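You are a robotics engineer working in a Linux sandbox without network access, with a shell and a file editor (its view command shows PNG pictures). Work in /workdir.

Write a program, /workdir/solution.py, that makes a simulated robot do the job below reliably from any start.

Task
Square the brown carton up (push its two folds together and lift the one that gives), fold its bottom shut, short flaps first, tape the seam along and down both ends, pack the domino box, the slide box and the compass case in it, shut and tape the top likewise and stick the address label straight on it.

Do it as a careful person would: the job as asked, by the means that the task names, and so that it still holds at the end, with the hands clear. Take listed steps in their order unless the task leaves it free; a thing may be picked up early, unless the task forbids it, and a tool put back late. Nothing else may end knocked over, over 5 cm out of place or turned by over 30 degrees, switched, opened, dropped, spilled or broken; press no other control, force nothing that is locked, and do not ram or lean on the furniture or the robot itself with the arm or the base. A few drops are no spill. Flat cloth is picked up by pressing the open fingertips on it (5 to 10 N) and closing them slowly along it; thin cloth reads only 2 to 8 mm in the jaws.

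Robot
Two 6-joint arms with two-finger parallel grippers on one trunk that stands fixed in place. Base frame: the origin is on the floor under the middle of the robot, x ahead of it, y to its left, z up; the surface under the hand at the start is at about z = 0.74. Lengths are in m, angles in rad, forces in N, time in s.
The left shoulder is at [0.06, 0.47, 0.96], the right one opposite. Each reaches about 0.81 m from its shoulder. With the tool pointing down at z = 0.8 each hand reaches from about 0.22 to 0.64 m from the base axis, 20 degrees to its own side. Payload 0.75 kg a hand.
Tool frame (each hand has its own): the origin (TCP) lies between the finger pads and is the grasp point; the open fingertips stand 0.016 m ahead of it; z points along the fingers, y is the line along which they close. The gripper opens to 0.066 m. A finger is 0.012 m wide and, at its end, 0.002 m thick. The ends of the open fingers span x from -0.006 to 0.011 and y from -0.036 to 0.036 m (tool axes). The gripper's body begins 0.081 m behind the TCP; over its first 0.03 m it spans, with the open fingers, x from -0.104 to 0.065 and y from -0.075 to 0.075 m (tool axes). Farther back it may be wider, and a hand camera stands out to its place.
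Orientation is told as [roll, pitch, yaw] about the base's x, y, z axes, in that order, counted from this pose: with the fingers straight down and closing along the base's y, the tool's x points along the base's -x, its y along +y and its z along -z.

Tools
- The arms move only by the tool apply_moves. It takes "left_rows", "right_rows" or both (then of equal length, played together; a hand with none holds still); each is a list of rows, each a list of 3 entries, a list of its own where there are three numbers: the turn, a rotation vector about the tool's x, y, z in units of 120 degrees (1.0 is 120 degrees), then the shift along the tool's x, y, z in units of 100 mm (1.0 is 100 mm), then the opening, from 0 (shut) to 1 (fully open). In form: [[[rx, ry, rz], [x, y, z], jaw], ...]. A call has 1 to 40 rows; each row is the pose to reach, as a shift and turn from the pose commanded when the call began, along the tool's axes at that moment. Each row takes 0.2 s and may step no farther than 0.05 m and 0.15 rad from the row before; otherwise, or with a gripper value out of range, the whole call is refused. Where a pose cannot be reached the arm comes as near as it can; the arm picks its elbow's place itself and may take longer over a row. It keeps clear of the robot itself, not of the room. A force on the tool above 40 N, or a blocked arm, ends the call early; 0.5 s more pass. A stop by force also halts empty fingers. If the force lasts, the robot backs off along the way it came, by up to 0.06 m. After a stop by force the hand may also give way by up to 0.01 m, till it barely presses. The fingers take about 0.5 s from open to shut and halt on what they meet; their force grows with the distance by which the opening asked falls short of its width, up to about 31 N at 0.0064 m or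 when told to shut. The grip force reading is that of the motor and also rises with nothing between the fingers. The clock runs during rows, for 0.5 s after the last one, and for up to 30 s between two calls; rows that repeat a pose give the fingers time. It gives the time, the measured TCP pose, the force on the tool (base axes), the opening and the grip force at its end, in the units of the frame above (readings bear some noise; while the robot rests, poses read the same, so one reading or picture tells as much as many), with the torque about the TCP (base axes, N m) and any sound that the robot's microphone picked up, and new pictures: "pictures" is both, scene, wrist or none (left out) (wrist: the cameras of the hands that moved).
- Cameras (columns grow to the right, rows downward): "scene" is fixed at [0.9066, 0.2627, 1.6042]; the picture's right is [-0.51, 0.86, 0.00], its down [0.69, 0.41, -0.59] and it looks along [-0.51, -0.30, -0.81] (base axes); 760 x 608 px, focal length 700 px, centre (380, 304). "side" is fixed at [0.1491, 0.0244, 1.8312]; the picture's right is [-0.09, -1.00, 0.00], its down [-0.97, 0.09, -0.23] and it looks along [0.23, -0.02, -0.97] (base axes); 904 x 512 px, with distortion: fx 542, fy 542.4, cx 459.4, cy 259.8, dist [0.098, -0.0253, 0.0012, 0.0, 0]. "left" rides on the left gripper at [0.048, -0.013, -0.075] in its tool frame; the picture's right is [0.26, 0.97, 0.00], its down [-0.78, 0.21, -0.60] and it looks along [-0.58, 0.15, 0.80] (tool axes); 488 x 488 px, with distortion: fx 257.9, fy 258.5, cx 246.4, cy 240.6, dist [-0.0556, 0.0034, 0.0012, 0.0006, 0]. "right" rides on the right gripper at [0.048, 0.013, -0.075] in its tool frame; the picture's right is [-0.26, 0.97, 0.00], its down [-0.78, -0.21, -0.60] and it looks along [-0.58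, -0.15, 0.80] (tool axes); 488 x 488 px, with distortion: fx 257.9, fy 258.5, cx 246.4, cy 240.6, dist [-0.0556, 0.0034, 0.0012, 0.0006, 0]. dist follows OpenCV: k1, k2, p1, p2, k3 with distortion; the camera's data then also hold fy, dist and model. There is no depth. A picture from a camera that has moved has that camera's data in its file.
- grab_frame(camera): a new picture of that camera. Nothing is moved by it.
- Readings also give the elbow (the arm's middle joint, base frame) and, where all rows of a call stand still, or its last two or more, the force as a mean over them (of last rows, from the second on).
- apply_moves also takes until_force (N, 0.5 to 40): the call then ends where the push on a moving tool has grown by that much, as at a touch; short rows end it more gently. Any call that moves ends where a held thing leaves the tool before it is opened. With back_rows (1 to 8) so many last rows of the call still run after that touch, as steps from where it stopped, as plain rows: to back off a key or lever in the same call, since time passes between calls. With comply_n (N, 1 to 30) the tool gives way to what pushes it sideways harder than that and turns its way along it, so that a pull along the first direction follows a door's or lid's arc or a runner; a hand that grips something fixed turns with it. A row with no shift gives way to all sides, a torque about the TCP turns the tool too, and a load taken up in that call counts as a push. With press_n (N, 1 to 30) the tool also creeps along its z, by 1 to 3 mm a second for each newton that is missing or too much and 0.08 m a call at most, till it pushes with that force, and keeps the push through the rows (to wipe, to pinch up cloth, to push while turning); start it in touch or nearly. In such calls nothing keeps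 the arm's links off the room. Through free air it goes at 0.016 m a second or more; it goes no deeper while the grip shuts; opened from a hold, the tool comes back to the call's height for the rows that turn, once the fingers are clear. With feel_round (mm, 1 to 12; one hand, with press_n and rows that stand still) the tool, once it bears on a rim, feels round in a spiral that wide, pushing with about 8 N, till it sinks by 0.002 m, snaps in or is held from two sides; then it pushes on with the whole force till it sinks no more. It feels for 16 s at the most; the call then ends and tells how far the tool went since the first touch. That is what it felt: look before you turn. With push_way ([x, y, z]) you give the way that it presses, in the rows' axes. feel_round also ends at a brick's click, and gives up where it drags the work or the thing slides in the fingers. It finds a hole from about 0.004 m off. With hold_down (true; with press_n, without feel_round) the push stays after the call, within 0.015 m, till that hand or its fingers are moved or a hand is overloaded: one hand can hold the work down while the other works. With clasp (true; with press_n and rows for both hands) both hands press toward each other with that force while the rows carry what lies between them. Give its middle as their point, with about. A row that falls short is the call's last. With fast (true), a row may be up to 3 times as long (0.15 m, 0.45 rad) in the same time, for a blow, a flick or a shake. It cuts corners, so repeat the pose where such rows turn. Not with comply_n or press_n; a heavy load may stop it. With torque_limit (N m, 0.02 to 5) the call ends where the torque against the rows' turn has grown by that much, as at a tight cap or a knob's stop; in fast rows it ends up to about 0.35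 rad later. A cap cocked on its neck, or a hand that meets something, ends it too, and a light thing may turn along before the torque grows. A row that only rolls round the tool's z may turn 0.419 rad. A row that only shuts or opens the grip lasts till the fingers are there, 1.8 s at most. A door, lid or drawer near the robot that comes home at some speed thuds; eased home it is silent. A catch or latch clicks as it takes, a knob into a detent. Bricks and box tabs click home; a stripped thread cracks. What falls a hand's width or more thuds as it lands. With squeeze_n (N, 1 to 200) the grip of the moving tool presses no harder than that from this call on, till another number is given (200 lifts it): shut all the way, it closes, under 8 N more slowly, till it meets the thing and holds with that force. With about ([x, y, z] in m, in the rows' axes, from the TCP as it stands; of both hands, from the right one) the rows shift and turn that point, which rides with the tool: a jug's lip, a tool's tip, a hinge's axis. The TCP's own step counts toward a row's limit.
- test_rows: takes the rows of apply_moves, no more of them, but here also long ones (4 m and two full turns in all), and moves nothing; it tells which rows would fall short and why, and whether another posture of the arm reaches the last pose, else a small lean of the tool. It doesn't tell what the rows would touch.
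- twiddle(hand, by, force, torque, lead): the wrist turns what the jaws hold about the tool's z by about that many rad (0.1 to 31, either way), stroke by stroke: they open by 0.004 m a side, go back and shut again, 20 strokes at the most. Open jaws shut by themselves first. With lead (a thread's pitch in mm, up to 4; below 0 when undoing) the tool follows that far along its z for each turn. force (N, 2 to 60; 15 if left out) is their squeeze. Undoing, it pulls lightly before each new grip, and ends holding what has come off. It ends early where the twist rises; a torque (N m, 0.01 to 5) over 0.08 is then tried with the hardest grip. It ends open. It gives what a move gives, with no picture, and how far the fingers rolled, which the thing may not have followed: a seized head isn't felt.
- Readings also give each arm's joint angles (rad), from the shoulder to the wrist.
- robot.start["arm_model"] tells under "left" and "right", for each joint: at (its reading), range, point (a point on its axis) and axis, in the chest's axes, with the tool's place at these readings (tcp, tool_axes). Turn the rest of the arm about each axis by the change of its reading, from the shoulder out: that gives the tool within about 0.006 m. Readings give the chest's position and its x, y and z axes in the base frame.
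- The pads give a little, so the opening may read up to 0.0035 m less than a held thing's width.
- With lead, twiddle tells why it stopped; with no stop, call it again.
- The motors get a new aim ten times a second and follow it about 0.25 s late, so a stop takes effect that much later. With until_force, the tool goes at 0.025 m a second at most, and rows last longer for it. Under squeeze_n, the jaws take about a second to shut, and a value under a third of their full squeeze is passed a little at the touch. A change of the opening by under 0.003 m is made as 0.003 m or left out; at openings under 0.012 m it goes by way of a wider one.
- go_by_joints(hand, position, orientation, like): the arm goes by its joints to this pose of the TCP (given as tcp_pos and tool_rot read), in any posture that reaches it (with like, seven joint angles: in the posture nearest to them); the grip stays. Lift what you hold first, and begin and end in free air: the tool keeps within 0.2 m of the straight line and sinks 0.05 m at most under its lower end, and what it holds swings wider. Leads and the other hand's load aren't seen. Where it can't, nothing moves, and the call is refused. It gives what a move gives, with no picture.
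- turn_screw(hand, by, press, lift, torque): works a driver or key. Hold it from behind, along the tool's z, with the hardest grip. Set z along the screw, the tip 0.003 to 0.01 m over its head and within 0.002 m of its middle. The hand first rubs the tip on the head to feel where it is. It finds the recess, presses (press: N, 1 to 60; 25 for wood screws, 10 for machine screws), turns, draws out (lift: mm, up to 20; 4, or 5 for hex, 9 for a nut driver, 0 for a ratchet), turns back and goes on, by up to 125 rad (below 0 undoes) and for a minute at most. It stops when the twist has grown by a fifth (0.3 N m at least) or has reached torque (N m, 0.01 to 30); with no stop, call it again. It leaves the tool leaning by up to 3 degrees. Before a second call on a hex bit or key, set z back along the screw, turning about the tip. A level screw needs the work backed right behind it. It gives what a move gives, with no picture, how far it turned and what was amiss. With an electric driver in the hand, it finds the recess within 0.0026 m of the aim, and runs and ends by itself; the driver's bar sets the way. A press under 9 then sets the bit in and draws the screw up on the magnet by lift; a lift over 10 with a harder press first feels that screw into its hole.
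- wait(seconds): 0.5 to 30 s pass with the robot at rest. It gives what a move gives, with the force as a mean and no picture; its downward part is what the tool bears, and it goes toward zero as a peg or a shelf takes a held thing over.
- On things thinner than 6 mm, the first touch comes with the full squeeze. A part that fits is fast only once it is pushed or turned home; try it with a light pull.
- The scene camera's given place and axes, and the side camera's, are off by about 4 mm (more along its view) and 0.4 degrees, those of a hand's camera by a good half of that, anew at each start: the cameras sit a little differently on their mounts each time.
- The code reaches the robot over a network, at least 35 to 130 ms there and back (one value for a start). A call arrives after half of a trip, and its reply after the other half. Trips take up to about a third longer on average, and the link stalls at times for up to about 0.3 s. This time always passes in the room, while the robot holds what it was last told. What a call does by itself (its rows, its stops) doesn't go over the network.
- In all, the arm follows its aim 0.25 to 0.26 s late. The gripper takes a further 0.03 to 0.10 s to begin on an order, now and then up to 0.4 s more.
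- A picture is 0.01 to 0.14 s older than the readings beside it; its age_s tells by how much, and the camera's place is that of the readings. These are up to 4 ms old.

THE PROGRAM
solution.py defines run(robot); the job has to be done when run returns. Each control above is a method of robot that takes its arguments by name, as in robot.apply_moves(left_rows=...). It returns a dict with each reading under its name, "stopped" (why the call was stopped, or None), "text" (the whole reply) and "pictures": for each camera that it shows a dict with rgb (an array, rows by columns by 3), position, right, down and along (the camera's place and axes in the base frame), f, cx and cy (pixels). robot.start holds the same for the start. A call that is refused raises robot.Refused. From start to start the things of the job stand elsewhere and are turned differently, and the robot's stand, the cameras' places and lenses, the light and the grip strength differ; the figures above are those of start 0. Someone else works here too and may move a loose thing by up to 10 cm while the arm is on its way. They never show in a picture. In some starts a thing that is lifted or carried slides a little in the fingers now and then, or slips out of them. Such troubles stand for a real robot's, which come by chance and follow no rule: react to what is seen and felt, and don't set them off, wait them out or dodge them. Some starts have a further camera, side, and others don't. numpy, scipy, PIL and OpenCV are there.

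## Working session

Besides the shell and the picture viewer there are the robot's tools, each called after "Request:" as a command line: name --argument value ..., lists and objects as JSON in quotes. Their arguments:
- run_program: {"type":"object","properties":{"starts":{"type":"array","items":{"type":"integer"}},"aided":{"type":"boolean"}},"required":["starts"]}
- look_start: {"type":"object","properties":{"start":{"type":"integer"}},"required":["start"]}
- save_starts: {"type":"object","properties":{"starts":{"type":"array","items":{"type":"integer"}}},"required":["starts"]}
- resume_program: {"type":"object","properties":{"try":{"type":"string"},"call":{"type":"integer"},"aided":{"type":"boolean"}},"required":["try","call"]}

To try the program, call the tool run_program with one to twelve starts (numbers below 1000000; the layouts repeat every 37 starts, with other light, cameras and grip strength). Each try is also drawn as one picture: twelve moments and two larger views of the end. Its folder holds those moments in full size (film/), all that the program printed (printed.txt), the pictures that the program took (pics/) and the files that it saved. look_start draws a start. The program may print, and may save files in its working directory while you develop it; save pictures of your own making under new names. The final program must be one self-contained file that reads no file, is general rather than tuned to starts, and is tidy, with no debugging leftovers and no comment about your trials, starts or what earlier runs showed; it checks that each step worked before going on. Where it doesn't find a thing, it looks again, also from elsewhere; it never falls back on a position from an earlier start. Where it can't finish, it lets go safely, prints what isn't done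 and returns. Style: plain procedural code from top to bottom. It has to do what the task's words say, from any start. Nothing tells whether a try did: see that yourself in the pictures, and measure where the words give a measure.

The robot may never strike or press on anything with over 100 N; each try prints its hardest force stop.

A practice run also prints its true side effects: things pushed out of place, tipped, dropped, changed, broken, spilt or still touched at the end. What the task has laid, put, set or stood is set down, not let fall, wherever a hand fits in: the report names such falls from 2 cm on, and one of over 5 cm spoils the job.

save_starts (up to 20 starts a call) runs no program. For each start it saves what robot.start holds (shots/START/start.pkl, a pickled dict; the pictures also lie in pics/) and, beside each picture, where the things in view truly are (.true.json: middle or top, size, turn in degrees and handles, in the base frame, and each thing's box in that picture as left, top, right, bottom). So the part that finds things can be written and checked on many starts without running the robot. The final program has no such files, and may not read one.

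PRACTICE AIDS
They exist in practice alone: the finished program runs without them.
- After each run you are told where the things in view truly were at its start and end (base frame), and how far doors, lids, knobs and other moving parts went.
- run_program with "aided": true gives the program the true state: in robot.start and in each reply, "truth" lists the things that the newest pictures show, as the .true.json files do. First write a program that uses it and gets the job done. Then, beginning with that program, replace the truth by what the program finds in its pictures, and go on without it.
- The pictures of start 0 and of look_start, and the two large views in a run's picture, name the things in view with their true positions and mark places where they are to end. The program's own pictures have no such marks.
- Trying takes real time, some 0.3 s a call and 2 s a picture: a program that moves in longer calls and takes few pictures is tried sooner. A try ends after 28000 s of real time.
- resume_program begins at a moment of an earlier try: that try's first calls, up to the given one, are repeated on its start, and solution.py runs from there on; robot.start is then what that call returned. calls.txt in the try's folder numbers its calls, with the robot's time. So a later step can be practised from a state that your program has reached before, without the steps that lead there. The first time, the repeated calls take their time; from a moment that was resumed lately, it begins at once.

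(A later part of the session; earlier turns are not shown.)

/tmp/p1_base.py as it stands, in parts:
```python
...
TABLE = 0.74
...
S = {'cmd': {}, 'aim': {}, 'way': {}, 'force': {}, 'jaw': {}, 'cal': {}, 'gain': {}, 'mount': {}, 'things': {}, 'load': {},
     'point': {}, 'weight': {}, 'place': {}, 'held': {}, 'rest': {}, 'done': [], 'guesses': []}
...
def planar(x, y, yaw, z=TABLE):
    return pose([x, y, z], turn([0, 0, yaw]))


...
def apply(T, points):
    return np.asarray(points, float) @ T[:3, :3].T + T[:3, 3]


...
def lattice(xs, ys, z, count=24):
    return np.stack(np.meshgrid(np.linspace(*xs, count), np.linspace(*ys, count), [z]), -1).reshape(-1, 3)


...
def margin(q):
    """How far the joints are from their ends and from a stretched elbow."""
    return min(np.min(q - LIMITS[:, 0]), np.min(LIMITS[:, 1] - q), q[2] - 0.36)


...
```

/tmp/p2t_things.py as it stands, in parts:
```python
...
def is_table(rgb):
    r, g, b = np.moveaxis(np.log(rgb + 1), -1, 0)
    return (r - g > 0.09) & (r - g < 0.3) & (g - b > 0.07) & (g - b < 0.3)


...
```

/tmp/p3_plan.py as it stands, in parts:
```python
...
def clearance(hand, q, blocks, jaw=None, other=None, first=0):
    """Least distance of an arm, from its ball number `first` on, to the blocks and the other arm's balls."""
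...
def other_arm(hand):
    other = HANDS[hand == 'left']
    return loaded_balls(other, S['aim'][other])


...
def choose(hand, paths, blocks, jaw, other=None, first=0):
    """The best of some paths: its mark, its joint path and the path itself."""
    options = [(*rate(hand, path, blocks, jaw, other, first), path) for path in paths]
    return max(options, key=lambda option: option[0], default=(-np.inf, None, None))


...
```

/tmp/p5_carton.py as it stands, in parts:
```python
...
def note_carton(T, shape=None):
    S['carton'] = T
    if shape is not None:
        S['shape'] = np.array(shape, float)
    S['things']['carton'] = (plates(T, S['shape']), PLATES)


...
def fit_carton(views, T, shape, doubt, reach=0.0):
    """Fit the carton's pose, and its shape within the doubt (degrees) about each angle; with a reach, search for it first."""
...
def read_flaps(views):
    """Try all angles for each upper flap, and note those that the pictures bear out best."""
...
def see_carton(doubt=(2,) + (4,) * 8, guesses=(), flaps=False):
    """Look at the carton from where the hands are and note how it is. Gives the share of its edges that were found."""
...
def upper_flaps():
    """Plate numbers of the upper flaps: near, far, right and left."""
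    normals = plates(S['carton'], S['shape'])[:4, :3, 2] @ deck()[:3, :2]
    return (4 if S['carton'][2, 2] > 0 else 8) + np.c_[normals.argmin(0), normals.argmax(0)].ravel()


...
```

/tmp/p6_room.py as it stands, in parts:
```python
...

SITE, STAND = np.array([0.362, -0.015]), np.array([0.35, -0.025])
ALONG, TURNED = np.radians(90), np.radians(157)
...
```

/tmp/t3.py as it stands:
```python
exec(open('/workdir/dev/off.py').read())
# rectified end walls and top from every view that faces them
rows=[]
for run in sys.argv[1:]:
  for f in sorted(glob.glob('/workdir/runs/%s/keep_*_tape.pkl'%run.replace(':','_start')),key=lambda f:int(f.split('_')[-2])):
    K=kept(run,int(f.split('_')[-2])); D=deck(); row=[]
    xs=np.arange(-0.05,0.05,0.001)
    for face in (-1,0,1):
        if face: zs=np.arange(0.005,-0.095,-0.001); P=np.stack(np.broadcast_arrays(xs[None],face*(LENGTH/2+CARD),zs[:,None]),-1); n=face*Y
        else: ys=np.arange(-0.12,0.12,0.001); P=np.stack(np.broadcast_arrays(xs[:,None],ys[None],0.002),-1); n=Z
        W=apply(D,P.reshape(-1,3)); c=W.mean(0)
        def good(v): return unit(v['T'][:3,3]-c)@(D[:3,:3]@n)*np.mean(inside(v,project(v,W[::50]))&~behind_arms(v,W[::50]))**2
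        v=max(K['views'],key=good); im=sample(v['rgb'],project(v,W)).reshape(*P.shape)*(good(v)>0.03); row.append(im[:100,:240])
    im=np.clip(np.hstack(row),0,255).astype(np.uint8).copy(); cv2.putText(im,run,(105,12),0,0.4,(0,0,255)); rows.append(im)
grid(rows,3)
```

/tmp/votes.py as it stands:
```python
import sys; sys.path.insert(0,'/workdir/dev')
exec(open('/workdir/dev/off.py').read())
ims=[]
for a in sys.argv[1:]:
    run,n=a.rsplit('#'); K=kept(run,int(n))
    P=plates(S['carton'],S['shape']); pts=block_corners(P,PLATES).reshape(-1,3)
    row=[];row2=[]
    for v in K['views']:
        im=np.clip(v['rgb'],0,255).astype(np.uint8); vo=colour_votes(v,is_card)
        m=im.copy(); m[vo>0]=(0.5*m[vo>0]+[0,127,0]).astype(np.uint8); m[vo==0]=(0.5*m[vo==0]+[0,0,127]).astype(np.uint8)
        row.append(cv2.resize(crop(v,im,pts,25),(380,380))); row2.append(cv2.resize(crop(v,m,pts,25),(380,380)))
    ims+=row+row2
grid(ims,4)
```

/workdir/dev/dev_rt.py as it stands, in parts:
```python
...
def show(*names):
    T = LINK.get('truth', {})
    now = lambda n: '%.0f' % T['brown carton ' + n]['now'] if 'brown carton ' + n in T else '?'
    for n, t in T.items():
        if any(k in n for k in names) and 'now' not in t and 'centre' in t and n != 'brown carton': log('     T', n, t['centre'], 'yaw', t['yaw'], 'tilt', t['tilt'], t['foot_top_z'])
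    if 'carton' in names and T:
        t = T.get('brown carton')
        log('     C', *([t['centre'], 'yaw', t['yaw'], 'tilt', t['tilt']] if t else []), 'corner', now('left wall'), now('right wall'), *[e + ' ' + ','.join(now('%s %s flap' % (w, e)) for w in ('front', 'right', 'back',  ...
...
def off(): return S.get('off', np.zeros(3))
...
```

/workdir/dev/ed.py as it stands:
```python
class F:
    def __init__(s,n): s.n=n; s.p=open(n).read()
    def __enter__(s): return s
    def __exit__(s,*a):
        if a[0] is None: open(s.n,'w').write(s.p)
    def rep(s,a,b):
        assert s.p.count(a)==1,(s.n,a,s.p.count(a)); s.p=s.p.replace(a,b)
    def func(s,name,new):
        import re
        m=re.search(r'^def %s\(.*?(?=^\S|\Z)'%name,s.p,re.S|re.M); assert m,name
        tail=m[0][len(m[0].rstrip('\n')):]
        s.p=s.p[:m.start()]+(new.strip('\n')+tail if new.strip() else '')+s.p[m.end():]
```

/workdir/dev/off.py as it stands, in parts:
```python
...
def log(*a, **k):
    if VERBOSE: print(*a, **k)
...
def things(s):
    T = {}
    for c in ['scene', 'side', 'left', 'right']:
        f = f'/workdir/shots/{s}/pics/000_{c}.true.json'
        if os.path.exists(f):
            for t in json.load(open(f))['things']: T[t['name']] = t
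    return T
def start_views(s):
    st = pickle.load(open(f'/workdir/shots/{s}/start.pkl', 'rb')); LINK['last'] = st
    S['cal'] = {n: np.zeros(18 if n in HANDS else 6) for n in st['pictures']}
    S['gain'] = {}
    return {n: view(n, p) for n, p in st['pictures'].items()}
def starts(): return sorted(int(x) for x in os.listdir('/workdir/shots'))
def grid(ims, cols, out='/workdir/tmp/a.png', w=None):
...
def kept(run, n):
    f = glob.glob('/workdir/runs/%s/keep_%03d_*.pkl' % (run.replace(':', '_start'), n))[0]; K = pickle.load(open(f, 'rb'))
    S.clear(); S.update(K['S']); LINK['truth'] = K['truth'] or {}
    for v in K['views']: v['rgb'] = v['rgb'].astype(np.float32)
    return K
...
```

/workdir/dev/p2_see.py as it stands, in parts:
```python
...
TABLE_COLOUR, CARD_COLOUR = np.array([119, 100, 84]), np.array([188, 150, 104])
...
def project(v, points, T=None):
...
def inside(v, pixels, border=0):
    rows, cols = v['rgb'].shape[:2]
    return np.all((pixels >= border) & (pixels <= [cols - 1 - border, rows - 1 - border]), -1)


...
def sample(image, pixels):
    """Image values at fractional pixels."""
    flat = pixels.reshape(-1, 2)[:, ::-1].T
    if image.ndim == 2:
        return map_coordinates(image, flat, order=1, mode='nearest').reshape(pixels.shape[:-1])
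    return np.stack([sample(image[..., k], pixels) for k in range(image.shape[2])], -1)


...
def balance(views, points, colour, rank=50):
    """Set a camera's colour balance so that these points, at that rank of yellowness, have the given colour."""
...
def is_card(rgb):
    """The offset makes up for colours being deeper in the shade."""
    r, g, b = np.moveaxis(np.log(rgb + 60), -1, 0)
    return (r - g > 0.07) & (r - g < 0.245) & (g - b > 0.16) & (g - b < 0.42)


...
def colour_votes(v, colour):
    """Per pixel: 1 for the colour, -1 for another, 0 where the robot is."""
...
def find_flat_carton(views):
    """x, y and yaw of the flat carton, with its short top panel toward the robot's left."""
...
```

```bash
cd /workdir/dev; cat > /tmp/reflap.py <<'E'
import sys; sys.path.insert(0,'/workdir/dev')
exec(open('/workdir/dev/off.py').read())
for a in sys.argv[1:]:
    run,n=a.rsplit('#'); K=kept(run,int(n)); print(a); show('carton')
    VERBOSE=False
    m,T,sh=fit_carton(K['views'],S['carton'],S['shape'],(4,)+(6,)*8); note_carton(T,sh)
    VERBOSE=True
    read_flaps(K['views']); m,T,sh=fit_carton(K['views'],S['carton'],S['shape'],(4,)+(6,)*8)
    m,T,sh=fit_carton(K['views'],S['carton'],S['shape'],(4,)+(6,)*8,0.13)
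E
python3 /tmp/reflap.py 082:34#164 082:10#277 082:10#299 082:34#196 082:25#232 | cut -c1-150
cat > /tmp/reflat.py <<'E'
import sys; sys.path.insert(0,'/workdir/dev')
exec(open('/workdir/dev/off.py').read())
res=[]
for s in starts():
    t=things(s)['brown carton']; row=[]
    for cams in (('side','scene'),('scene',)):
        V=start_views(s); x,y,yaw,m=find_flat_carton([V[c] for c in cams])
        e=np.linalg.norm(apply(planar(x,y,yaw),[-0.075,0,0])[:2]-t['centre'][:2]); row+=[m,1000*e,(np.degrees(yaw)-t['yaw']+180)%360-180]
    res.append(row)
    if min(row[0],row[3])<0.35 or max(row[1],row[4])>20: print(s,np.round(row,2))
a=np.array(res); print(a.mean(0).round(2),a.min(0).round(2),a.max(0).round(2))
E
python3 /tmp/reflat.py
```

```text
082:34#164
     C [0.299, -0.014, 0.864] yaw -86.0 tilt 90 corner 87 87 bottom -1,68,-2,0 top 0,-0,?,0
   flap 4 -1:68 -1:68 0:63 -4:49
   flap 6 -1:205 -1:205 -4:191 0:183
   flap 5 69:70 69:70 68:67 72:60
   flap 7 0:84 0:86 0:84 4:67
  FIT [ 0.372 -0.007  0.863] yaw -86 87,-1,69,-2,0,0,2,-1,-0 0.83 133/148 71/81 89/115 152/172 err [ 1  1 -1] dev [1 1 1]
  FIT [ 0.372 -0.007  0.863] yaw -86 87,-1,69,-2,0,0,2,-1,-0 0.83 133/148 71/81 89/115 152/172 err [ 1  1 -1] dev [1 1 1]
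082:10#277
     C [0.296, -0.007, 0.864] yaw -87.0 tilt 90 corner 87 87 bottom -2,68,-2,0 top -0,-0,?,0
   flap 4 1:60 1:60 0:40 4:36
   flap 6 -1:192 -1:192 -4:189 0:174
   flap 5 71:84 71:84 72:83 68:70
   flap 7 0:113 0:113 0:110 4:88
  FIT [ 0.37  -0.012  0.863] yaw -87 87,2,71,-2,1,-0,0,-1,-0 0.80 57/87 127/133 96/118 129/155 err [-2 -5 -1] dev [3 1 1]
  FIT [ 0.37  -0.012  0.863] yaw -87 87,2,71,-2,1,-0,0,-1,-0 0.80 57/87 127/133 96/118 129/155 err [-2 -5 -1] dev [3 1 1]
082:10#299
     C [0.296, -0.007, 0.864] yaw -87.0 tilt 90 corner 87 87 bottom -2,68,-2,0 top ?,-0,?,0
   flap 4 2:41 2:41 4:36 0:30
   flap 6 39:-12 -4:193 0:171 -8:160
   flap 5 71:114 71:114 72:114 68:105
   flap 7 2:117 2:117 4:112 0:111
  FIT [ 0.371 -0.012  0.863] yaw -87 87,2,71,-2,1,-0,0,-1,-0 0.75 63/85 153/168 75/109 64/89 err [-2 -4 -1] dev [2 1 1]
  FIT [ 0.371 -0.012  0.863] yaw -87 87,2,71,-2,1,-0,0,-1,-0 0.75 63/85 153/168 75/109 64/89 err [-2 -4 -1] dev [2 1 1]
082:34#196
     C [0.358, -0.059, 0.864] yaw -89.0 tilt 90 corner 82 82 bottom 21,68,-17,-2 top -1,-0,?,0
   flap 4 42:-77 4:-30 96:-31 0:-35
   flap 6 37:-19 -16:100 -20:99 -12:82
   flap 5 88:-6 4:42 16:38 12:38
   flap 7 90:-19 12:42 16:37 20:35
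  FIT [ 0.369 -0.019  0.863] yaw -89 80,2,4,-14,16,1,2,-1,0 0.10 20/122 15/123 8/120 10/134 err [-62  38   2] dev [ 9 26 21]
  FIT [ 0.43  -0.061  0.864] yaw -88 82,20,4,-17,0,0,2,-1,-0 0.69 97/130 87/133 89/123 102/137 err [ 0 -4  3] dev [ 2 27 20]
082:25#232
     C [0.338, -0.093, 0.864] yaw -56.0 tilt 90 corner 82 82 bottom 24,67,-16,-2 top -4,1,?,1
   flap 4 51:-41 96:-7 -8:-18 -12:-21
   flap 6 48:-42 -16:55 -20:54 -12:44
   flap 5 91:-7 96:6 92:-1 91:-7
   flap 7 82:-18 4:38 8:33 0:33
  FIT [ 0.346 -0.089  0.864] yaw -57 88,107,96,-30,4,0,0,-0,0 0.14 34/174 20/130 9/99 25/184 err [-52 -28 -10] dev [16 10 37]
  FIT [ 0.403 -0.06   0.864] yaw -57 83,93,96,-20,4,-0,1,-1,0 0.55 103/175 86/118 71/105 109/250 err [ 3  1 -9] dev [15 10 29]
2 [ 0.72  4.22  1.    0.92 20.03  2.  ]Traceback (most recent call last):
  File "/tmp/reflat.py", line 5, in <module>
    t=things(s)['brown carton']; row=[]
      ~~~~~~~~~^^^^^^^^^^^^^^^^
KeyError: 'brown carton'
```

```bash
cd /workdir/dev; cat > /tmp/restock.py <<'E'
import sys; sys.path.insert(0,'/workdir/dev')
exec(open('/workdir/dev/off.py').read())
for a in sys.argv[1:]:
    run,n=a.rsplit('#'); K=kept(run,int(n)); VERBOSE=True; print(a); show('carton')
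    look=lambda *n: K['views']
    shapes=[]
    for angles in ((0, 0, 0, 0), (0, 0, 70, 0), (27, 27, 90, 90), (53, 53, 90, 90), (90, 90, 90, 90)):
        shapes.append(S['shape'].copy()); shapes[-1][upper_flaps() - 3] = np.radians(angles)
    VERBOSE=False
    m=see_carton((8,)+(6,)*8,[(S['carton'],s) for s in shapes],True)
    VERBOSE=True; fit_carton(K['views'],S['carton'],S['shape'],(4,)+(6,)*8)
E
python3 /tmp/restock.py 082:34#196 082:34#202 082:34#218 082:25#232 082:25#248 082:10#341 082:10#413| cut -c1-150 &
sed -i "s/t=things(s)\['brown carton'\]; row=\[\]/t=things(s).get('brown carton'); row=[]\n    if not t: continue/" /tmp/reflat.py; python3 /tmp/reflat.py; wait
```

```text
2 [ 0.72  4.22  1.    0.92 20.03  2.  ]
28 [ 0.66  2.8   1.    0.7  24.15  1.  ]
43 [ 0.7   7.28 -1.    0.92 21.93 -1.  ]
40006 [ 0.59 14.9  -1.    0.67 37.81  1.  ]
[ 0.77  5.66 -0.15  0.85  9.73 -0.15] [ 0.59  1.27 -2.    0.58  2.   -1.  ] [ 0.93 17.45  2.    0.98 37.81  2.  ]
082:34#196
     C [0.358, -0.059, 0.864] yaw -89.0 tilt 90 corner 82 82 bottom 21,68,-17,-2 top -1,-0,?,0
  FIT [ 0.43  -0.062  0.863] yaw -88 82,21,69,-17,-2,-1,1,-1,-0 0.76 114/139 97/126 88/125 149/178 err [ 1  1 -1] dev [1 1 1]
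082:34#202
     C [0.358, -0.059, 0.864] yaw -89.0 tilt 90 corner 82 82 bottom 21,68,-17,-2 top -1,-0,?,?
  FIT [ 0.43  -0.061  0.863] yaw -88 82,20,69,-17,-2,-1,2,-1,-0 0.80 145/156 110/145 107/138 148/180 err [ 2  1 -2] dev [1 1 1]
082:34#218
     C [0.358, -0.059, 0.864] yaw -89.0 tilt 90 corner 82 82 bottom 21,68,-17,-2 top -1,-0,?,0
  FIT [ 0.43  -0.061  0.863] yaw -88 82,21,69,-17,-2,-1,2,-1,-0 0.79 113/140 103/128 98/122 145/174 err [ 1  1 -1] dev [1 1 1]
082:25#232
     C [0.338, -0.093, 0.864] yaw -56.0 tilt 90 corner 82 82 bottom 24,67,-16,-2 top -4,1,?,1
  FIT [ 0.403 -0.059  0.864] yaw -57 82,27,69,-19,-2,-0,1,-1,1 0.65 115/174 82/110 69/110 135/206 err [ 1  0 -1] dev [2 2 1]
082:25#248
     C [0.338, -0.093, 0.864] yaw -56.0 tilt 90 corner 82 82 bottom 24,67,-16,-2 top -4,1,?,1
  FIT [ 0.403 -0.06   0.863] yaw -56 82,27,68,-18,-1,-0,1,-0,1 0.70 106/161 24/30 109/134 95/134 err [ 1  0 -1] dev [1 2 1]
082:10#341
     C [0.273, 0.0, 0.864] yaw -98.0 tilt 90 corner 87 87 bottom -2,68,-2,0 top ?,-0,?,0
  FIT [ 0.346 -0.019  0.864] yaw -98 87,-3,72,-4,1,-0,-0,-1,-0 0.73 56/67 143/185 78/117 100/126 err [-2 -5  0] dev [2 1 1]
082:10#413
     C [0.273, 0.0, 0.864] yaw -98.0 tilt 90 corner 87 87 bottom -2,68,-2,0 top ?,-0,?,0
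  FIT [ 0.346 -0.019  0.864] yaw -98 87,-2,72,-4,2,-0,0,-1,-0 0.74 54/66 156/194 85/119 102/135 err [-2 -5 -1] dev [2 1 1]
```

```bash
cd /workdir/dev; cat p8_tape.py; cat /tmp/dry2.py; cp /tmp/dry2.py /tmp/t3.py /tmp/last.py /tmp/votes.py /tmp/refit.py /tmp/restock.py old/ 
```

```text
# ------------------------------------------------ turning the carton about

CORNER = np.array([LENGTH / 2 + CARD, BREADTH / 2 + CARD])


def round_edge(point, out, up, lean, roll, back=0.0):
    """Open jaws astride an edge of the carton; the fingers lean from along the edge (0) to square on it (90 degrees)."""
    a = np.radians(lean)
    return tip(point + (back - 0.033 + 0.006 * abs(np.cos(a))) * out, frame(-out * np.sin(a) - up * np.cos(a), roll * np.cross(up, out)))


def turn_carton(place, yaw):
    """Take the carton by two opposite edges and slide it to a place, with its seam at this yaw."""
    goal = planar(*place, yaw - ALONG, deck()[2, 3])

    def way():
        return [between(deck(), goal, t) for t in np.linspace(0, 1, int(gap(deck(), goal)[1] / 0.2) + 3)]

    def prepare():
        paths = []
        for hand in HANDS:
            point, out, options = np.r_[-SIGN[hand] * CORNER[::-1], -0.022], -SIGN[hand] * unit(X + Y), []
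            for lean, roll in [(lean, roll) for lean in (20, 30, 40) for roll in (1, -1)]:
                H, off_ = round_edge(point, out, Z, lean, roll), shifted(round_edge(point, out, Z, lean, roll, 0.025), 0.02 * Z)
                if any(clearance(hand, q, S['things']['carton'], 1, first=14) > 0.006 for q in postures(hand, deck() @ H)):
                    options.append([deck() @ off_] + [T @ H for T in way()] + [goal @ off_])
            paths.append(enter(hand, options, obstacles(['carton']), 1))
        return paths

    for _ in range(3):
        distance, angle = gap(deck(), goal)
        if distance < 0.012 and angle < 0.06:
            return
        paths, start = meet_carton(prepare), deck()
        holds_ = [inv(start) @ path[1] for path in paths]
        move(*(path[1] for path in paths), step=0.008)
        for T in way():
            force = 6 * T[:3, :3] @ unit(np.r_[CORNER[::-1], 0])
            move(*(T @ H for H in holds_), forces={'left': -force, 'right': force}, step=0.012, angle=0.06, rows=4)
        push(left=np.zeros(3), right=np.zeros(3))
        move(*(goal @ inv(start) @ path[0] for path in paths), step=0.012)
        note_carton(goal @ inv(start) @ S['carton'])
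        find_carton((1,) + (6,) * 8)
    raise Failed('the carton does not turn')


def turn_over():
    """Clasp the carton by two opposite edges and roll it about its diagonal onto its bottom."""
    slant = np.arctan2(CORNER[1], CORNER[0])
    goal = planar(*SITE, slant, TABLE + 0.078 + CARD)

    def way():
        start = deck() @ pose([0, 0, -0.078], turn(-slant * Z))
        middle = planar(*(start[:2, 3] + SITE) / 2, 0, 0.98)
        rise, sink = ([(T, 0), (shifted(T, 0.03 * Z), 0), (between(shifted(T, (0.98 - T[2, 3]) * Z), middle, 0.4), 0.6)] for T in (start, goal))
        return [(T, 0, k) for T, k in rise] + [(middle, a, 1) for a in range(0, 181, 15)] + [(T, 180, k) for T, k in sink[::-1]]

    def clasp(hand, roll, T, rolled, share, back=0.0):
        out = rot(Y, rolled) @ turn((slant - np.pi / 4) * Z) @ (-SIGN[hand] * Y)
        lean = 50 + 40 * share
        return T @ round_edge(-SIGN[hand] * np.linalg.norm(CORNER) * Y, out, rot(Y, rolled) @ Z, lean if rolled < 90 else 180 - lean, roll, back)

    def prepare():
        return [enter(hand, [[clasp(hand, roll, *way()[0], 0.04)] + [clasp(hand, roll, *stage) for stage in way()]
                             + [clasp(hand, roll, *way()[-1], 0.04)] for roll in (1, -1)], obstacles(['carton']), 1) for hand in HANDS]

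    if S['carton'][2, 2] < 0:
        return
    glance()
    clear_zone(site_zone())
    paths, stages = meet_carton(prepare), way()
    S['guesses'] = [(goal @ pose(R=rot(Y, 180)) @ inv(stages[0][0]) @ S['carton'], S['shape'])]
    move(*(path[1] for path in paths), step=0.008)
    for first, last in ((0, 0), (1, 1), (2, 2), (3, 3), (4, 15), (16, 16), (17, 17), (18, 18)):
        force = 6 * stages[last][0][:3, 1]
        move(*(path[first + 1:last + 2] for path in paths), forces={'left': -force, 'right': force}, step=0.012, angle=0.08,
             rows=4 if first == last else 2)
    peek()  # DEV
    push(left=np.zeros(3), right=np.zeros(3))
    move(*(path[-1] for path in paths), step=0.012)
    note_carton(*S['guesses'][0])
    find_carton((1,) + (6,) * 8)


# ------------------------------------------------------------------ taping

ROLLER, RADIUS = np.array([0.141, -0.05, 0]), 0.0125
END = LENGTH / 2 + CARD + RADIUS - 0.001
# How the hand holds the gun: the TCP in the gun's frame, then the gun's swing, twist and roll between the fingers.
GUN_HUNG = np.array([-0.063, -0.017, -0.012, np.radians(47), 0, 0])
GUN_PLATE = np.array([[x, y, z] for x, y in ((-0.024, 0.012), (0.075, 0.012), (0.147, -0.045), (0.141, -0.058), (-0.024, -0.04))
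                      for z in (-0.028, -0.025)])
GUN_BALLS = np.array([[x, -0.017, 0, 0.018] for x in np.arange(-0.14, -0.03, 0.025)]
                     + [[*corner, 0.024] for corner in drum(0.036, 0.0085, 0.032, -0.008, 0.008).reshape(9, -1, 3)[:, :2].reshape(-1, 3)]
                     + [[x, y, z, 0.017] for x, y in ((0.10, -0.03), (0.125, -0.025), (0.137, -0.046)) for z in (-0.014, 0.014)]
                     + [[x, -0.038, -0.027, 0.012] for x in np.arange(-0.02, 0.1, 0.025)])


def gun_grip(grasp):
    return pose(grasp[:3], turn(-grasp[4] * Z) @ turn(-grasp[3] * Y) @ turn(grasp[5] * X) @ GUN_GRASP[:3, :3])


def load_gun(grasp):
    G = inv(gun_grip(grasp))
    S['grasp'], S['point']['right'] = grasp, apply(G, ROLLER)
    S['load']['right'] = np.c_[apply(G, GUN_BALLS[:, :3]), GUN_BALLS[:, 3]]
    S['weight']['right'] = (apply(G, [0.02, 0, 0]), 3.4)


def see_gun(twist):
    """Note how the gun lies between the fingers, given about how far it is twisted. Gives its twist in degrees."""
    check(width('right') > 0.012, 'the tape gun has slipped out of the hand')
    T, views = tool('right'), look(*fixed_cameras(), 'right')
    *fixed, own = [v['T'] for v in views]
    expected = np.r_[S['grasp'][:4], np.radians(twist), 0]

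    def fit(change, doubt, windows):
        x, spread, counts = refine(views, lambda x: (shifted(T, x[6:]) @ inv(gun_grip(x[:6])))[None],
                                   silhouette(KINDS['tape gun'][1] + [(GUN_PLATE, None)]), np.r_[expected + change, 0, 0, 0],
                                   doubt + [0.003] * 3, windows + [12, 8, 5, 3, 3], lambda x: fixed + [shifted(own, x[6:])])
        report_gun(views, x[:6], spread, counts)  # DEV
        return counts[:, 0].sum() / (counts[:, 1].sum() + 20), x[:6]

    best = fit(0, [0.005, 0.0015, 0.003, 0.025, 0.05, 0.015], [16])
    for change in (0, [0.015, 0, 0, 0, 0, 0], [-0.015, 0, 0, 0, 0, 0], [0.012, 0, 0.02, 0, 0, 0], [0, 0, 0, -0.15, 0, 0]):
        if best[0] < 0.4:
            share, grasp = fit(change, [0.006, 0.002, 0.006, 0.06, 0.06, 0.02], [24])
            best = (share, grasp) if share > best[0] + 0.05 else best
    load_gun(best[1] if best[0] > 0.25 else expected)
    return np.degrees(S['grasp'][4])


def rolling(s, z, lean, twist, x=0.0):
    """Tool pose with the gun's roller at s along the seam and z over the deck; the gun leans the way that it goes.

    Twisted backward, the gun tips over a finger's edge and so loses some of its swing."""
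    a = np.radians(lean)
    R = np.column_stack([[0, -np.sin(a), -np.cos(a)], [0, -np.cos(a), np.sin(a)], -X])
    swing_ = S['grasp'][3] + 0.9 * np.radians(min(twist + 1, 0))
    return deck() @ pose([x, s, z] - R @ ROLLER, R) @ gun_grip(np.r_[S['grasp'][:3], swing_, np.radians(twist), S['grasp'][5]])


def plan_seam():
    stages = [(-0.15, 0.03, 12, 0), (-0.14, -0.042, 0, 0), (-0.105, 0, 0, 8), (-0.105, 0.02, 20, 3), (0, 0.005, 20, 3),
              (0.135, 0, 20, 3), (0.132, 0, 64, 0), (0.11, -0.05, 62, -7), (0.15, -0.05, 34, -6)]
    return rate('right', [rolling(*stage) for stage in stages], obstacles(['carton']), None)


def take_gun():
    """Take the gun by its handle and let it swing down against the hand."""
    _, *arc = approach('right', 'tape gun', plan_gun, 0.8)
    move(right=arc[0], step=0.015)
    settle(right=arc[0])
    grip(right=0, rest=6)
    check(holds('right', 0.022), 'the tape gun is not between the fingers')
    move(right=arc[1:], step=0.012)
    note_held('right', 'tape gun', None)
    load_gun(GUN_HUNG)
    move(right=shifted(arc[-1], 0.04 * Z))
    see_gun(0)
    log('  seam', plan_seam()[0])  # DEV
    check(np.all(np.abs(S['grasp'] - GUN_HUNG)[:4] < [0.015, 0.01, 0.01, 0.12]) and plan_seam()[1] is not None,
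          'the tape gun does not hang as it should')


def put_gun():
    """Set the gun down where it was, roller first, and let it swing flat."""
    gun = S['home'] if gap(S['home'], S['rest']['tape gun'])[0] < 0.025 else S['rest']['tape gun']
    mark, q, (above, *arc) = plan_gun(shifted(gun, gun[:3, :3] @ np.maximum((S['grasp'] - GUN_HUNG)[:3] * [1, 0, 1], [-1, 0, 0])))
    check(q is not None, 'the tape gun can not be put back')
    travel('right', nearest('right', shifted(arc[-1], 0.03 * Z), q[-1]), None, 0.015)
    move(right=arc[:1:-1], step=0.012)
    unload('right')
    note_thing('tape gun', gun)
    move(right=arc[1::-1], step=0.008)
    settle(right=arc[0])
    grip(right=0.8)
    move(right=above, step=0.02)
    find_thing('tape gun', look(*fixed_cameras(), 'right'), [(gun[:2, 3], 0.1)])


def roll_to(s, z, lean, twist, along=0.0, down=0.0, **options):
    """Move the roller to a place on its track, pressing along the seam and down with these forces."""
    move(right=rolling(s, z, lean, twist), forces={'right': along * deck()[:3, 1] - down * Z}, **{'step': 0.005, 'angle': 0.05, **options})
    gun_truth('%4.0f %4.0f %2.0f %4.1f F%.1f' % (1000 * s, 1000 * z, lean, twist, along + down))  # DEV


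def hold_flaps():
    """Press both long flaps shut with the left hand's fingers, one on each side of the seam."""
    def prepare():
        paths = [[deck() @ tip([0, 0.01, z], rot(Z, -swing_) @ frame(rot(X, -lean) @ -Z, -X)) for z in (0.075, 0.03, 0.003)]
                 for lean, swing_ in ((55, 0), (52, 15))]
        return [enter('left', paths, obstacles(['carton']), 1, 0.008)]

    (path,) = meet_carton(prepare)
    move(left=path[1:], step=0.008)
    push(left=-20 * Z)
    set_flaps(upper_flaps()[:2], [90, 90])
    see_carton((1,) + (1,) * 8)


def hold_beside():
    """Shift the left hand from the seam to the far flap, out of the gun's way."""
    move(left=shifted(aimed('left'), 0.025 * Z + 0.03 * deck()[:3, 1]), forces={'left': np.zeros(3)}, rows=4)
    path = enter('left', [[deck() @ tip([0.058, 0.03, z], frame(rot(Y, 52) @ -Z, Y)) for z in (0.028, 0.003)]], obstacles(['carton']), 0, 0.008)
    move(left=path[1], step=0.008)
    push(left=-20 * Z)


def tape_far_end():
    """Press the roller on the far end till the tape takes, and roll it up. Gives the force that this took.

    Pressing on an end twists the gun in the fingers by about a degree for each newton."""
    roll_to(-0.138, -0.04, 0, 0, step=0.012)
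    settle(0.002, right=rolling(-0.138, -0.04, 0, 0))
    listen()
    for k, force in enumerate((4, 5, 6, 7)):
        roll_to(-END, 0.0015 * k - 0.04, 0, force, force, rows=3)
        if 'rip' in listen():
            break
    roll_to(-END, -0.027, 0, force + 1, force + 1)
    roll_to(-END, -0.001, 0, force + 1, force + 1)
    check('rip' in listen(), 'the tape does not take on the far end')
    return force


def tape_along():
    """Take the roller over the far edge, find the tape's end there, and roll along the seam."""
    roll_to(-END - 0.002, 0, 0, 3, rows=5)
    roll_to(-END - 0.002, 0.012, 6, 2.5)
    roll_to(-0.12, 0.02, 14, 2.5)
    roll_to(-0.105, 0.02, 20, 2.5)
    sounds = listen()
    for s in (-0.104, -0.115, -0.125):
        roll_to(s, RADIUS, 20, 2.5, down=8, rows=5)
        roll_to(-0.056, RADIUS, 20, 2.5, down=8)
        heard_ = listen()
        sounds += heard_
        if 'rip' in heard_:
            break
    hold_beside()
    roll_to(0.06, RADIUS, 20, 3, down=8, step=0.006)
    sounds += listen()
    roll_to(0.105, RADIUS, 20, 3, down=8, step=0.006)
    roll_to(0.134, RADIUS, 20, 3, down=7, step=0.004)
    last = listen()
    check('rip' in last and 'snap' not in sounds + last, 'the tape does not run along the seam')


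def tape_near_end(force):
    """Meet the near end below its edge, press till the tape is heard to go on, roll down and tip the blade on."""
    roll_to(0.133, 0.004, 20, 0, rows=4)
    roll_to(0.133, 0.004, 64, -1, step=0.007)
    twist = see_gun(-1)
    mark('near')  # DEV
    roll_to(0.133, -0.013, 64, twist)
    settle(0.002, 2, right=rolling(0.133, -0.013, 64, twist))
    roll_to(END, -0.013, 63, twist, -3, rows=4)
    roll_to(END, -0.013, 62, -2, -force, rows=4)
    for k in range(4):
        for z in (0.005 * k - 0.014, -0.028):
            roll_to(END, z, 62, 0.5 - force, -force - k / 2, rows=3)
        sounds = listen()
        if 'rip' in sounds:
            break
    check('rip' in sounds and 'snap' not in sounds, 'the tape does not go on down the near end')
    for z in (-0.038, -0.048, -0.04):
        roll_to(END, z, 60, 0.5 - force, -force - k / 2 - 0.5)
    for lean in (46, 38, 33, 29, 25, 21):
        roll_to(END + 0.0002 * (60 - lean), -0.04, lean, 1 - force, 3 - force, angle=0.04)
        if 'snap' in listen():
            break
    log('  CUT', lean, k, force)  # DEV
    roll_to(0.15, -0.04, 36, -4)
    roll_to(0.14, 0.05, 45, -4, step=0.008)


def lay_tape():
    """Lay one strip up the far end, along the seam and down the near end."""
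    hold_flaps()
    q = plan_seam()[1]
    check(q is not None, 'the tape gun does not reach the seam')
    travel('right', q[0], None, 0.012)
    see_gun(0)
    mark('wall')  # DEV
    force = tape_far_end()
    tape_along()
    tape_near_end(min(force + 2, 7))
    move(left=shifted(aimed('left'), 0.05 * Z + 0.03 * deck()[:3, 0]), right=rolling(0.05, 0.09, 45, -4), forces={'left': np.zeros(3)}, rows=4)
    see_gun(-3)


def turn_for_taping():
    glance()
    clear_zone(site_zone())
    turn_carton(SITE, TURNED)


def tape_seam():
    turn_for_taping()
    take_gun()
    lay_tape()
    put_gun()
    find_carton((1,) + (3,) * 8)
    keep('tape', pack_views(look(*fixed_cameras(), *HANDS)))  # DEV
    check(np.all(S['shape'][upper_flaps()[:2] - 3] > np.radians(80)), 'the tape does not hold the flaps down')
exec(open('/workdir/dev/sim.py').read())
def layout(s):
    T={}
    for k in starts():
        if k%37==s:
            for n,t in things(k).items(): T.setdefault(n,t)
    return T
def flat_of(T):
    if 'brown carton' in T: c=T['brown carton']; a=np.radians(c['yaw']); p=np.array(c['centre'][:2])
    else:
        c=T['brown carton front top flap']; a=np.arctan2(c['axis'][1],c['axis'][0]); p=np.array(c['pivot'][:2])-0.048*np.array([-np.sin(a),np.cos(a)])
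    return np.r_[p+0.075*np.array([np.cos(a),np.sin(a)]),a]
def P_(t): return planar(*t['centre'][:2],np.radians(t['yaw']),t['centre'][2])
def see_carton(*a,**k): return 1
def look(*a): return [None]
def glance(): pass
def peek(*a,**k): pass
def watch_gun(*a): pass
def pack_views(v): return {}
def sharpen(*a): return None
def see_gun(t): return t
def gun_truth(*a): pass
def mark(*a): pass
def listen(): return 'rip snap' if sys._getframe(1).f_locals.get('lean') else 'rip'
def see_label(r): return np.array([-0.034,0,0,0.1])
def holds(*a): return True
def check_box(h): pass
_in=in_carton
def in_carton(n):
    try: _in(n)
    except TypeError: pass
    return True
_of=open_folds
def open_folds(F,first,slide):
    for a in (2,12,28,45,65,92): move(*at_folds(F,a,slide*np.clip(1.3*(a-28)/64,0,1)))
    return True
def find_thing(name,views,regions):
    T=S['place'].get(name, S['rest'].get(name))
    if name=='tape gun': T=pose([*regions[0][0],T[2,3]],T[:3,:3])
    note_thing(name,T); return T
LINES=[]
def log(*a,**k): LINES.append(' '.join(map(str,a)))
S0=pickle.dumps(S)
for s in map(int,sys.argv[2:]):
    S.clear(); S.update(pickle.loads(S0)); r=fake_at('009','cal'); S['place']={}; LINK['quiet']=2; LINES.clear(); T=layout(s); t0=time.time()
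    for h in HANDS: S['force'].setdefault(h,np.zeros(3))
    S['things']={'board':([pose([0.74, 0, 0.84], rot(Y, 30))], [np.array([0.07, 0.4, 0.2])])}
    T.setdefault('blue tape gun',{'centre':[0.45,T['compass case']['centre'][1]+0.15,0.769],'yaw':10})
    for n in KINDS: note_thing(n,P_(T[TRUE_NAME.get(n,n)]))
    note_carton(lying(*flat_of(T),FLAT[0]),FLAT); S['home']=S['place']['tape gun']
    feet = np.vstack([block_corners(*S['things'][name]).reshape(-1, 3)[:, :2] for name in S['place']]); lo=feet.min(0)-0.01; hi=feet.max(0)+0.06
    S['table']=ConvexHull([[0.25,lo[1]],[0.25,hi[1]],[0.8,hi[1]],[0.8,lo[1]]]).equations
    try:
        for k in range(2,15): STEPS[k][1](); LINES.append('STEP %d'%k)
        res='ok'
    except Failed as e: res='step %d %s'%(k,traceback.format_exc()[-330:] if sys.argv[1]=='v' else e)
    low=[l.split()[1][0]+'-'+l.split()[2]+':'+l.split()[3] for l in LINES if l.startswith('  enter') and float(l.split()[3])<0.1]
    print(s,res,'t=%.0f'%r.t,'cpu %.0f'%(time.time()-t0),*low)
    if sys.argv[1]=='v': print(' | '.join(' '.join(l.split()) for l in LINES).replace('enter ',''))
```

```bash
cd /workdir/dev; PYTHONPATH=. python3 - <<'E'
from ed import F
with F('p2t_things.py') as f:
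    f.func('is_table', '''def is_table(rgb):
    r, g, b = np.moveaxis(np.log(rgb + 60), -1, 0)
    return (r - g > 0.07) & (r - g < 0.17) & (g - b > 0.045) & (g - b < 0.15) & (r - g > 0.85 * (g - b))
''')
E
cat > /tmp/edge2.py <<'E'
import sys; sys.path.insert(0,'/workdir/dev')
exec(open('/workdir/dev/off.py').read())
ims=[]
def front_edge(views):
    xs=np.arange(0.15,0.40,0.004); points=np.stack(np.broadcast_arrays(xs[:,None],np.linspace(-0.3,0.3,60),TABLE),-1)
    votes=sum(sample(colour_votes(v,lambda rgb:is_table(rgb)|is_card(rgb)),project(v,points))*inside(v,project(v,points)) for v in views).mean(1)
    return xs[np.argmin(np.cumsum(votes-0.2*len(views)))]+0.002
out={}
for s in starts():
    V=start_views(s); vs=[V['side'],V['scene']]
    x,y,yaw,m=find_flat_carton(vs)
    face = apply(planar(x,y,yaw), lattice((-0.14, 0.14), (-0.08, 0.08), 0.008))
    for v in vs: balance([v], face, CARD_COLOUR)
    out.setdefault(s%37,[]).append('%.3f/%.3f'%(front_edge(vs),front_edge(vs[1:])))
for k in out: print(k,*out[k],end=' | ')
E
python3 /tmp/edge2.py
```

```text
0 0.236/0.168 0.232/0.232 | 1 0.292/0.292 0.288/0.292 | 2 0.192/0.196 0.196/0.196 | 3 0.184/0.184 0.196/0.200 | 4 0.240/0.236 0.228/0.228 0.232/0.224 | 5 0.232/0.240 0.236/0.244 | 6 0.188/0.192 0.204/0.204 0.200/0.204 0.204/0.208 | 7 0.236/0.244 0.236/0.244 0.232/0.236 | 8 0.292/0.292 0.288/0.288 | 9 0.228/0.228 0.280/0.280 | 10 0.236/0.240 | 11 0.240/0.236 | 12 0.236/0.236 | 13 0.236/0.236 | 14 0.248/0.172 | 15 0.240/0.244 | 16 0.192/0.192 0.200/0.200 0.180/0.180 | 17 0.212/0.208 | 18 0.232/0.232 | 19 0.236/0.212 | 20 0.236/0.244 | 21 0.236/0.240 | 22 0.236/0.236 | 23 0.240/0.240 | 24 0.292/0.292 | 25 0.288/0.288 0.280/0.280 | 26 0.284/0.284 0.288/0.284 0.284/0.284 | 27 0.236/0.236 | 28 0.240/0.244 | 29 0.288/0.288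 | 30 0.244/0.248 | 31 0.236/0.236 | 32 0.236/0.236 | 33 0.240/0.240 | 34 0.240/0.240 | 35 0.228/0.228 0.232/0.232 | 36 0.232/0.228 | 
```

```bash
cd /workdir/dev; cat > /tmp/edge3.py <<'E'
import sys; sys.path.insert(0,'/workdir/dev')
exec(open('/workdir/dev/off.py').read())
ims=[]
for s in (14,40006,0,19,17,4,29,1):
    V=start_views(s); vs=[V['side'],V['scene']]
    x,y,yaw,m=find_flat_carton(vs)
    face = apply(planar(x,y,yaw), lattice((-0.14, 0.14), (-0.08, 0.08), 0.008))
    for v in vs: balance([v], face, CARD_COLOUR)
    xs=np.arange(0.40,0.15,-0.002); ys=np.arange(0.35,-0.35,-0.002)
    P=np.stack(np.broadcast_arrays(xs[:,None],ys[None],TABLE),-1)
    for v in vs:
        im=np.clip(sample(v['rgb'],project(v,P)),0,255).astype(np.uint8).copy(); cv2.putText(im,str(s),(2,14),0,0.5,(255,0,0),2)
        vo=sample(colour_votes(v,is_table),project(v,P)); ims+=[im,(vo+1)*127]
grid(ims,4)
E
python3 /tmp/edge3.py
```

```text
(no output)
```

View /workdir/tmp/a.png

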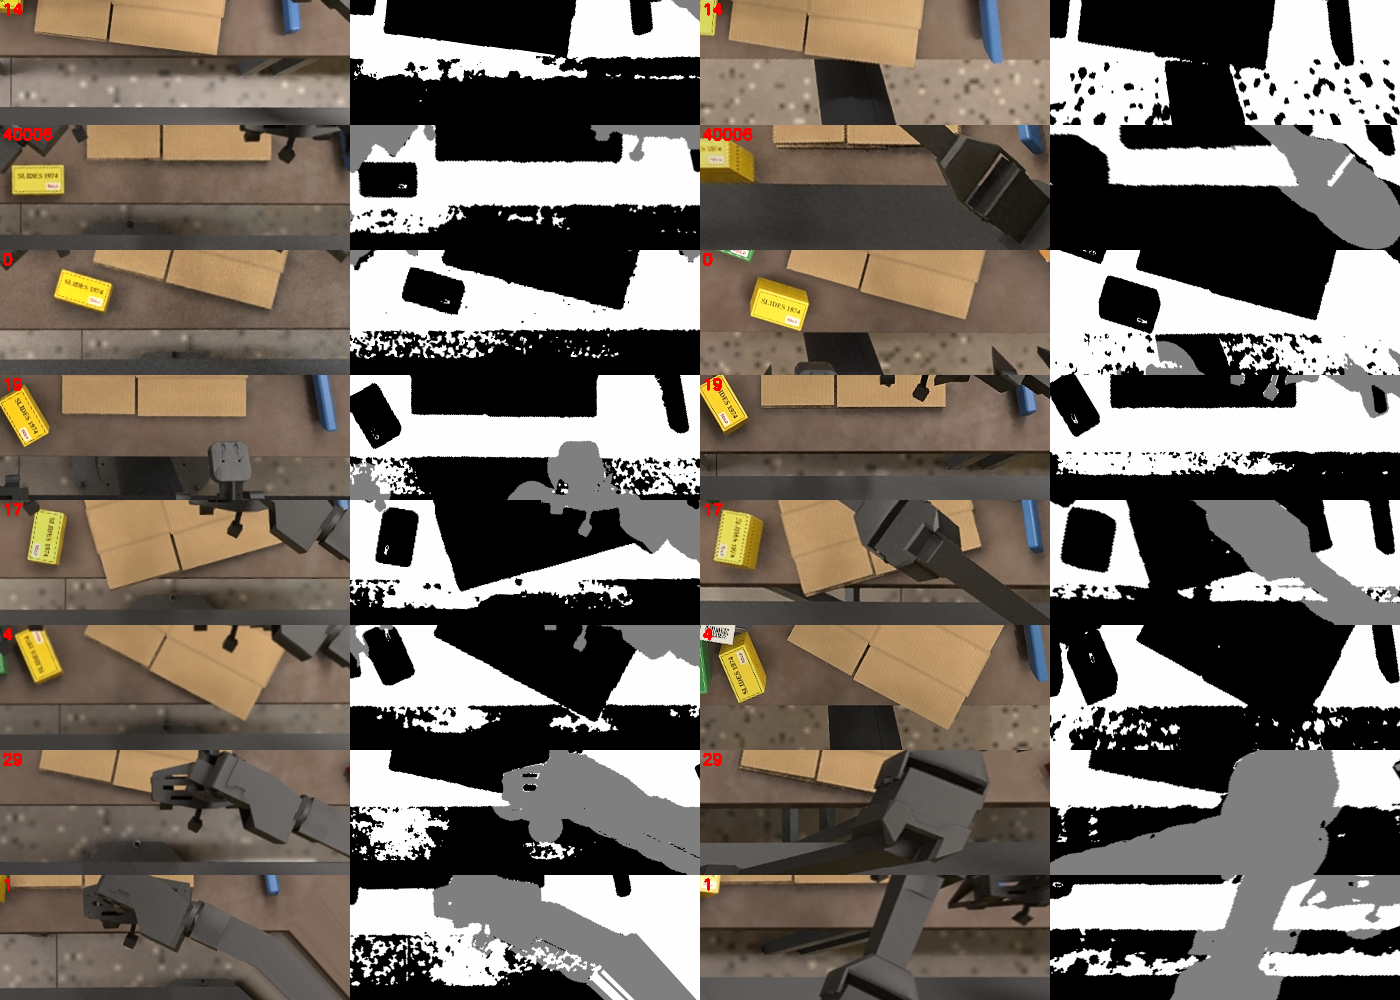

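```bash
cd /workdir/dev; sed -e 's/^S0=pickle.dumps(S)/S0=pickle.dumps(S)\nexec(os.environ.get("SET",""))/' -e 's/    low=\[.*/    M={}\n    for l in LINES:\n        w=l.split()\n        if w[:1]==["enter"]: M[w[1][0]+"-"+w[2]]=min(M.get(w[1][0]+"-"+w[2],9),float(w[3]))\n        if w[:1]==["seam"]: M["seam"]=min(M.get("seam",9),float(w[1]))\n    low=["%s:%.2f"%kv for kv in M.items() if kv[1]<float(os.environ.get("LOW",0.1))]/' /tmp/dry2.py > dry.py; export OMP_NUM_THREADS=1 OPENBLAS_NUM_THREADS=1 LOW=0.3; (python3 dry.py n 25 7 > /tmp/r1.txt 2>&1; SET="SITE[0]=0.378;STAND[0]=0.378" python3 dry.py n 25 7 >> /tmp/r1.txt 2>&1 ) & (SET="SITE[0]=0.39;STAND[0]=0.385" python3 dry.py n 25 7 > /tmp/r2.txt 2>&1); wait; cat /tmp/r1.txt /tmp/r2.txt
```

```text
25 ok t=849 cpu 11 r-slide_flat:0.17 r-square_up:0.06 r-fold_first_flap:0.17 l-fold_other_flaps:0.12 l-turn_over:-0.02 l-pack_box:-0.04
7 ok t=851 cpu 14 r-square_up:0.20 r-fold_first_flap:0.17 l-fold_other_flaps:0.12 l-turn_over:-0.02 l-pack_box:-0.09
25 ok t=849 cpu 12 r-slide_flat:0.17 r-square_up:0.06 r-fold_first_flap:0.15 l-fold_other_flaps:0.12 l-turn_over:0.04 r-turn_over:0.24 l-pack_box:-0.04
7 ok t=853 cpu 12 r-square_up:0.20 r-fold_first_flap:0.15 l-fold_other_flaps:0.12 l-turn_over:0.04 r-turn_over:0.25 l-pack_box:-0.09
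25 ok t=849 cpu 13 r-slide_flat:0.17 r-square_up:0.06 r-fold_first_flap:0.15 l-fold_other_flaps:0.12 seam:0.23 l-turn_over:0.05 r-turn_over:0.17 l-pack_box:-0.06
7 step 9 an arm does not reach t=413 cpu 6 r-square_up:0.20 r-fold_first_flap:0.15 l-fold_other_flaps:0.12 seam:0.23 l-turn_over:0.05 r-turn_over:0.19 l-pack_box:-0.10
```

```bash
cd /workdir/dev; PYTHONPATH=. python3 - <<'E'
from ed import F
with F('p6_room.py') as f:
    f.rep("np.array([0.362, -0.015]), np.array([0.35, -0.025])", "np.array([0.378, -0.015]), np.array([0.378, -0.025])")
E
cat > /tmp/set1.py <<'E'
_enter=enter
def enter(hand, paths, blocks, jaw, room=0.01, first=0):
    m,q,path=choose(hand,paths,blocks,jaw,other_arm(hand),first); who=sys._getframe(1).f_code.co_qualname.split('.')[0]
    if q is not None and m<0.13:
        q=np.array(q); print(who,hand,round(m,2),'margin',np.round([margin(x) for x in q],2),'q4',q[:,4].round(2),'clear',np.round([1000*clearance(hand,x,blocks,jaw,other_arm(hand),first) for x in q]),'q',q[np.argmin([margin(x) for x in q])].round(2))
    return _enter(hand,paths,blocks,jaw,room,first)
E
SET="$(cat /tmp/set1.py)" python3 dry.py n 7 | cut -c1-420
```

```text
fold_other_flaps left 0.12 margin [1.   0.98 0.95 0.89 0.85 0.82 0.79] q4 [0.86 0.84 0.82 0.78 0.75 0.72 0.71] clear [86. 76. 60. 37. 18.  6.  5.] q [0.68 0.43 1.73 1.03 0.71 1.47]
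turn_over left 0.04 margin [0.28 0.35 0.56 0.62 0.64 0.63 0.43 0.4  0.37 0.35 0.34 0.35 0.36 0.39 0.43 0.48 0.53 0.59 0.65 0.8  0.75 0.78 0.87 0.86 0.72] q4 [-0.44 -0.37 -0.3  -0.56 -0.83 -1.14 -1.4  -1.44 -1.46 -1.48 -1.49 -1.49 -1.47 -1.45 -1.41 -1.36 -1.3  -1.24 -1.18 -0.89 -0.56 -0.41 -0.33 -0.4  -0.47] clear [42. 56. 69. 86. 86. 86. 86. 86. 86. 86. 86. 86. 86. 86. 86. 86. 86. 86. 86. 86. 86. 86. 61. 43. 21.] q [
pack_box left -0.09 margin [0.22 0.4  0.35 0.26] q4 [1.37 1.16 1.01 0.89] clear [86. 86. 61. -2.] q [ 1.1   0.84  0.58 -0.43  1.37  1.13]
fold_other_flaps left 0.12 margin [0.86 0.85 0.82 0.77 0.72 0.68 0.65] q4 [0.76 0.75 0.72 0.69 0.67 0.65 0.64] clear [86. 76. 60. 37. 18.  6.  5.] q [0.68 0.58 1.76 1.24 0.64 1.21]
7 ok t=853 cpu 14 l-enter:-0.09
```

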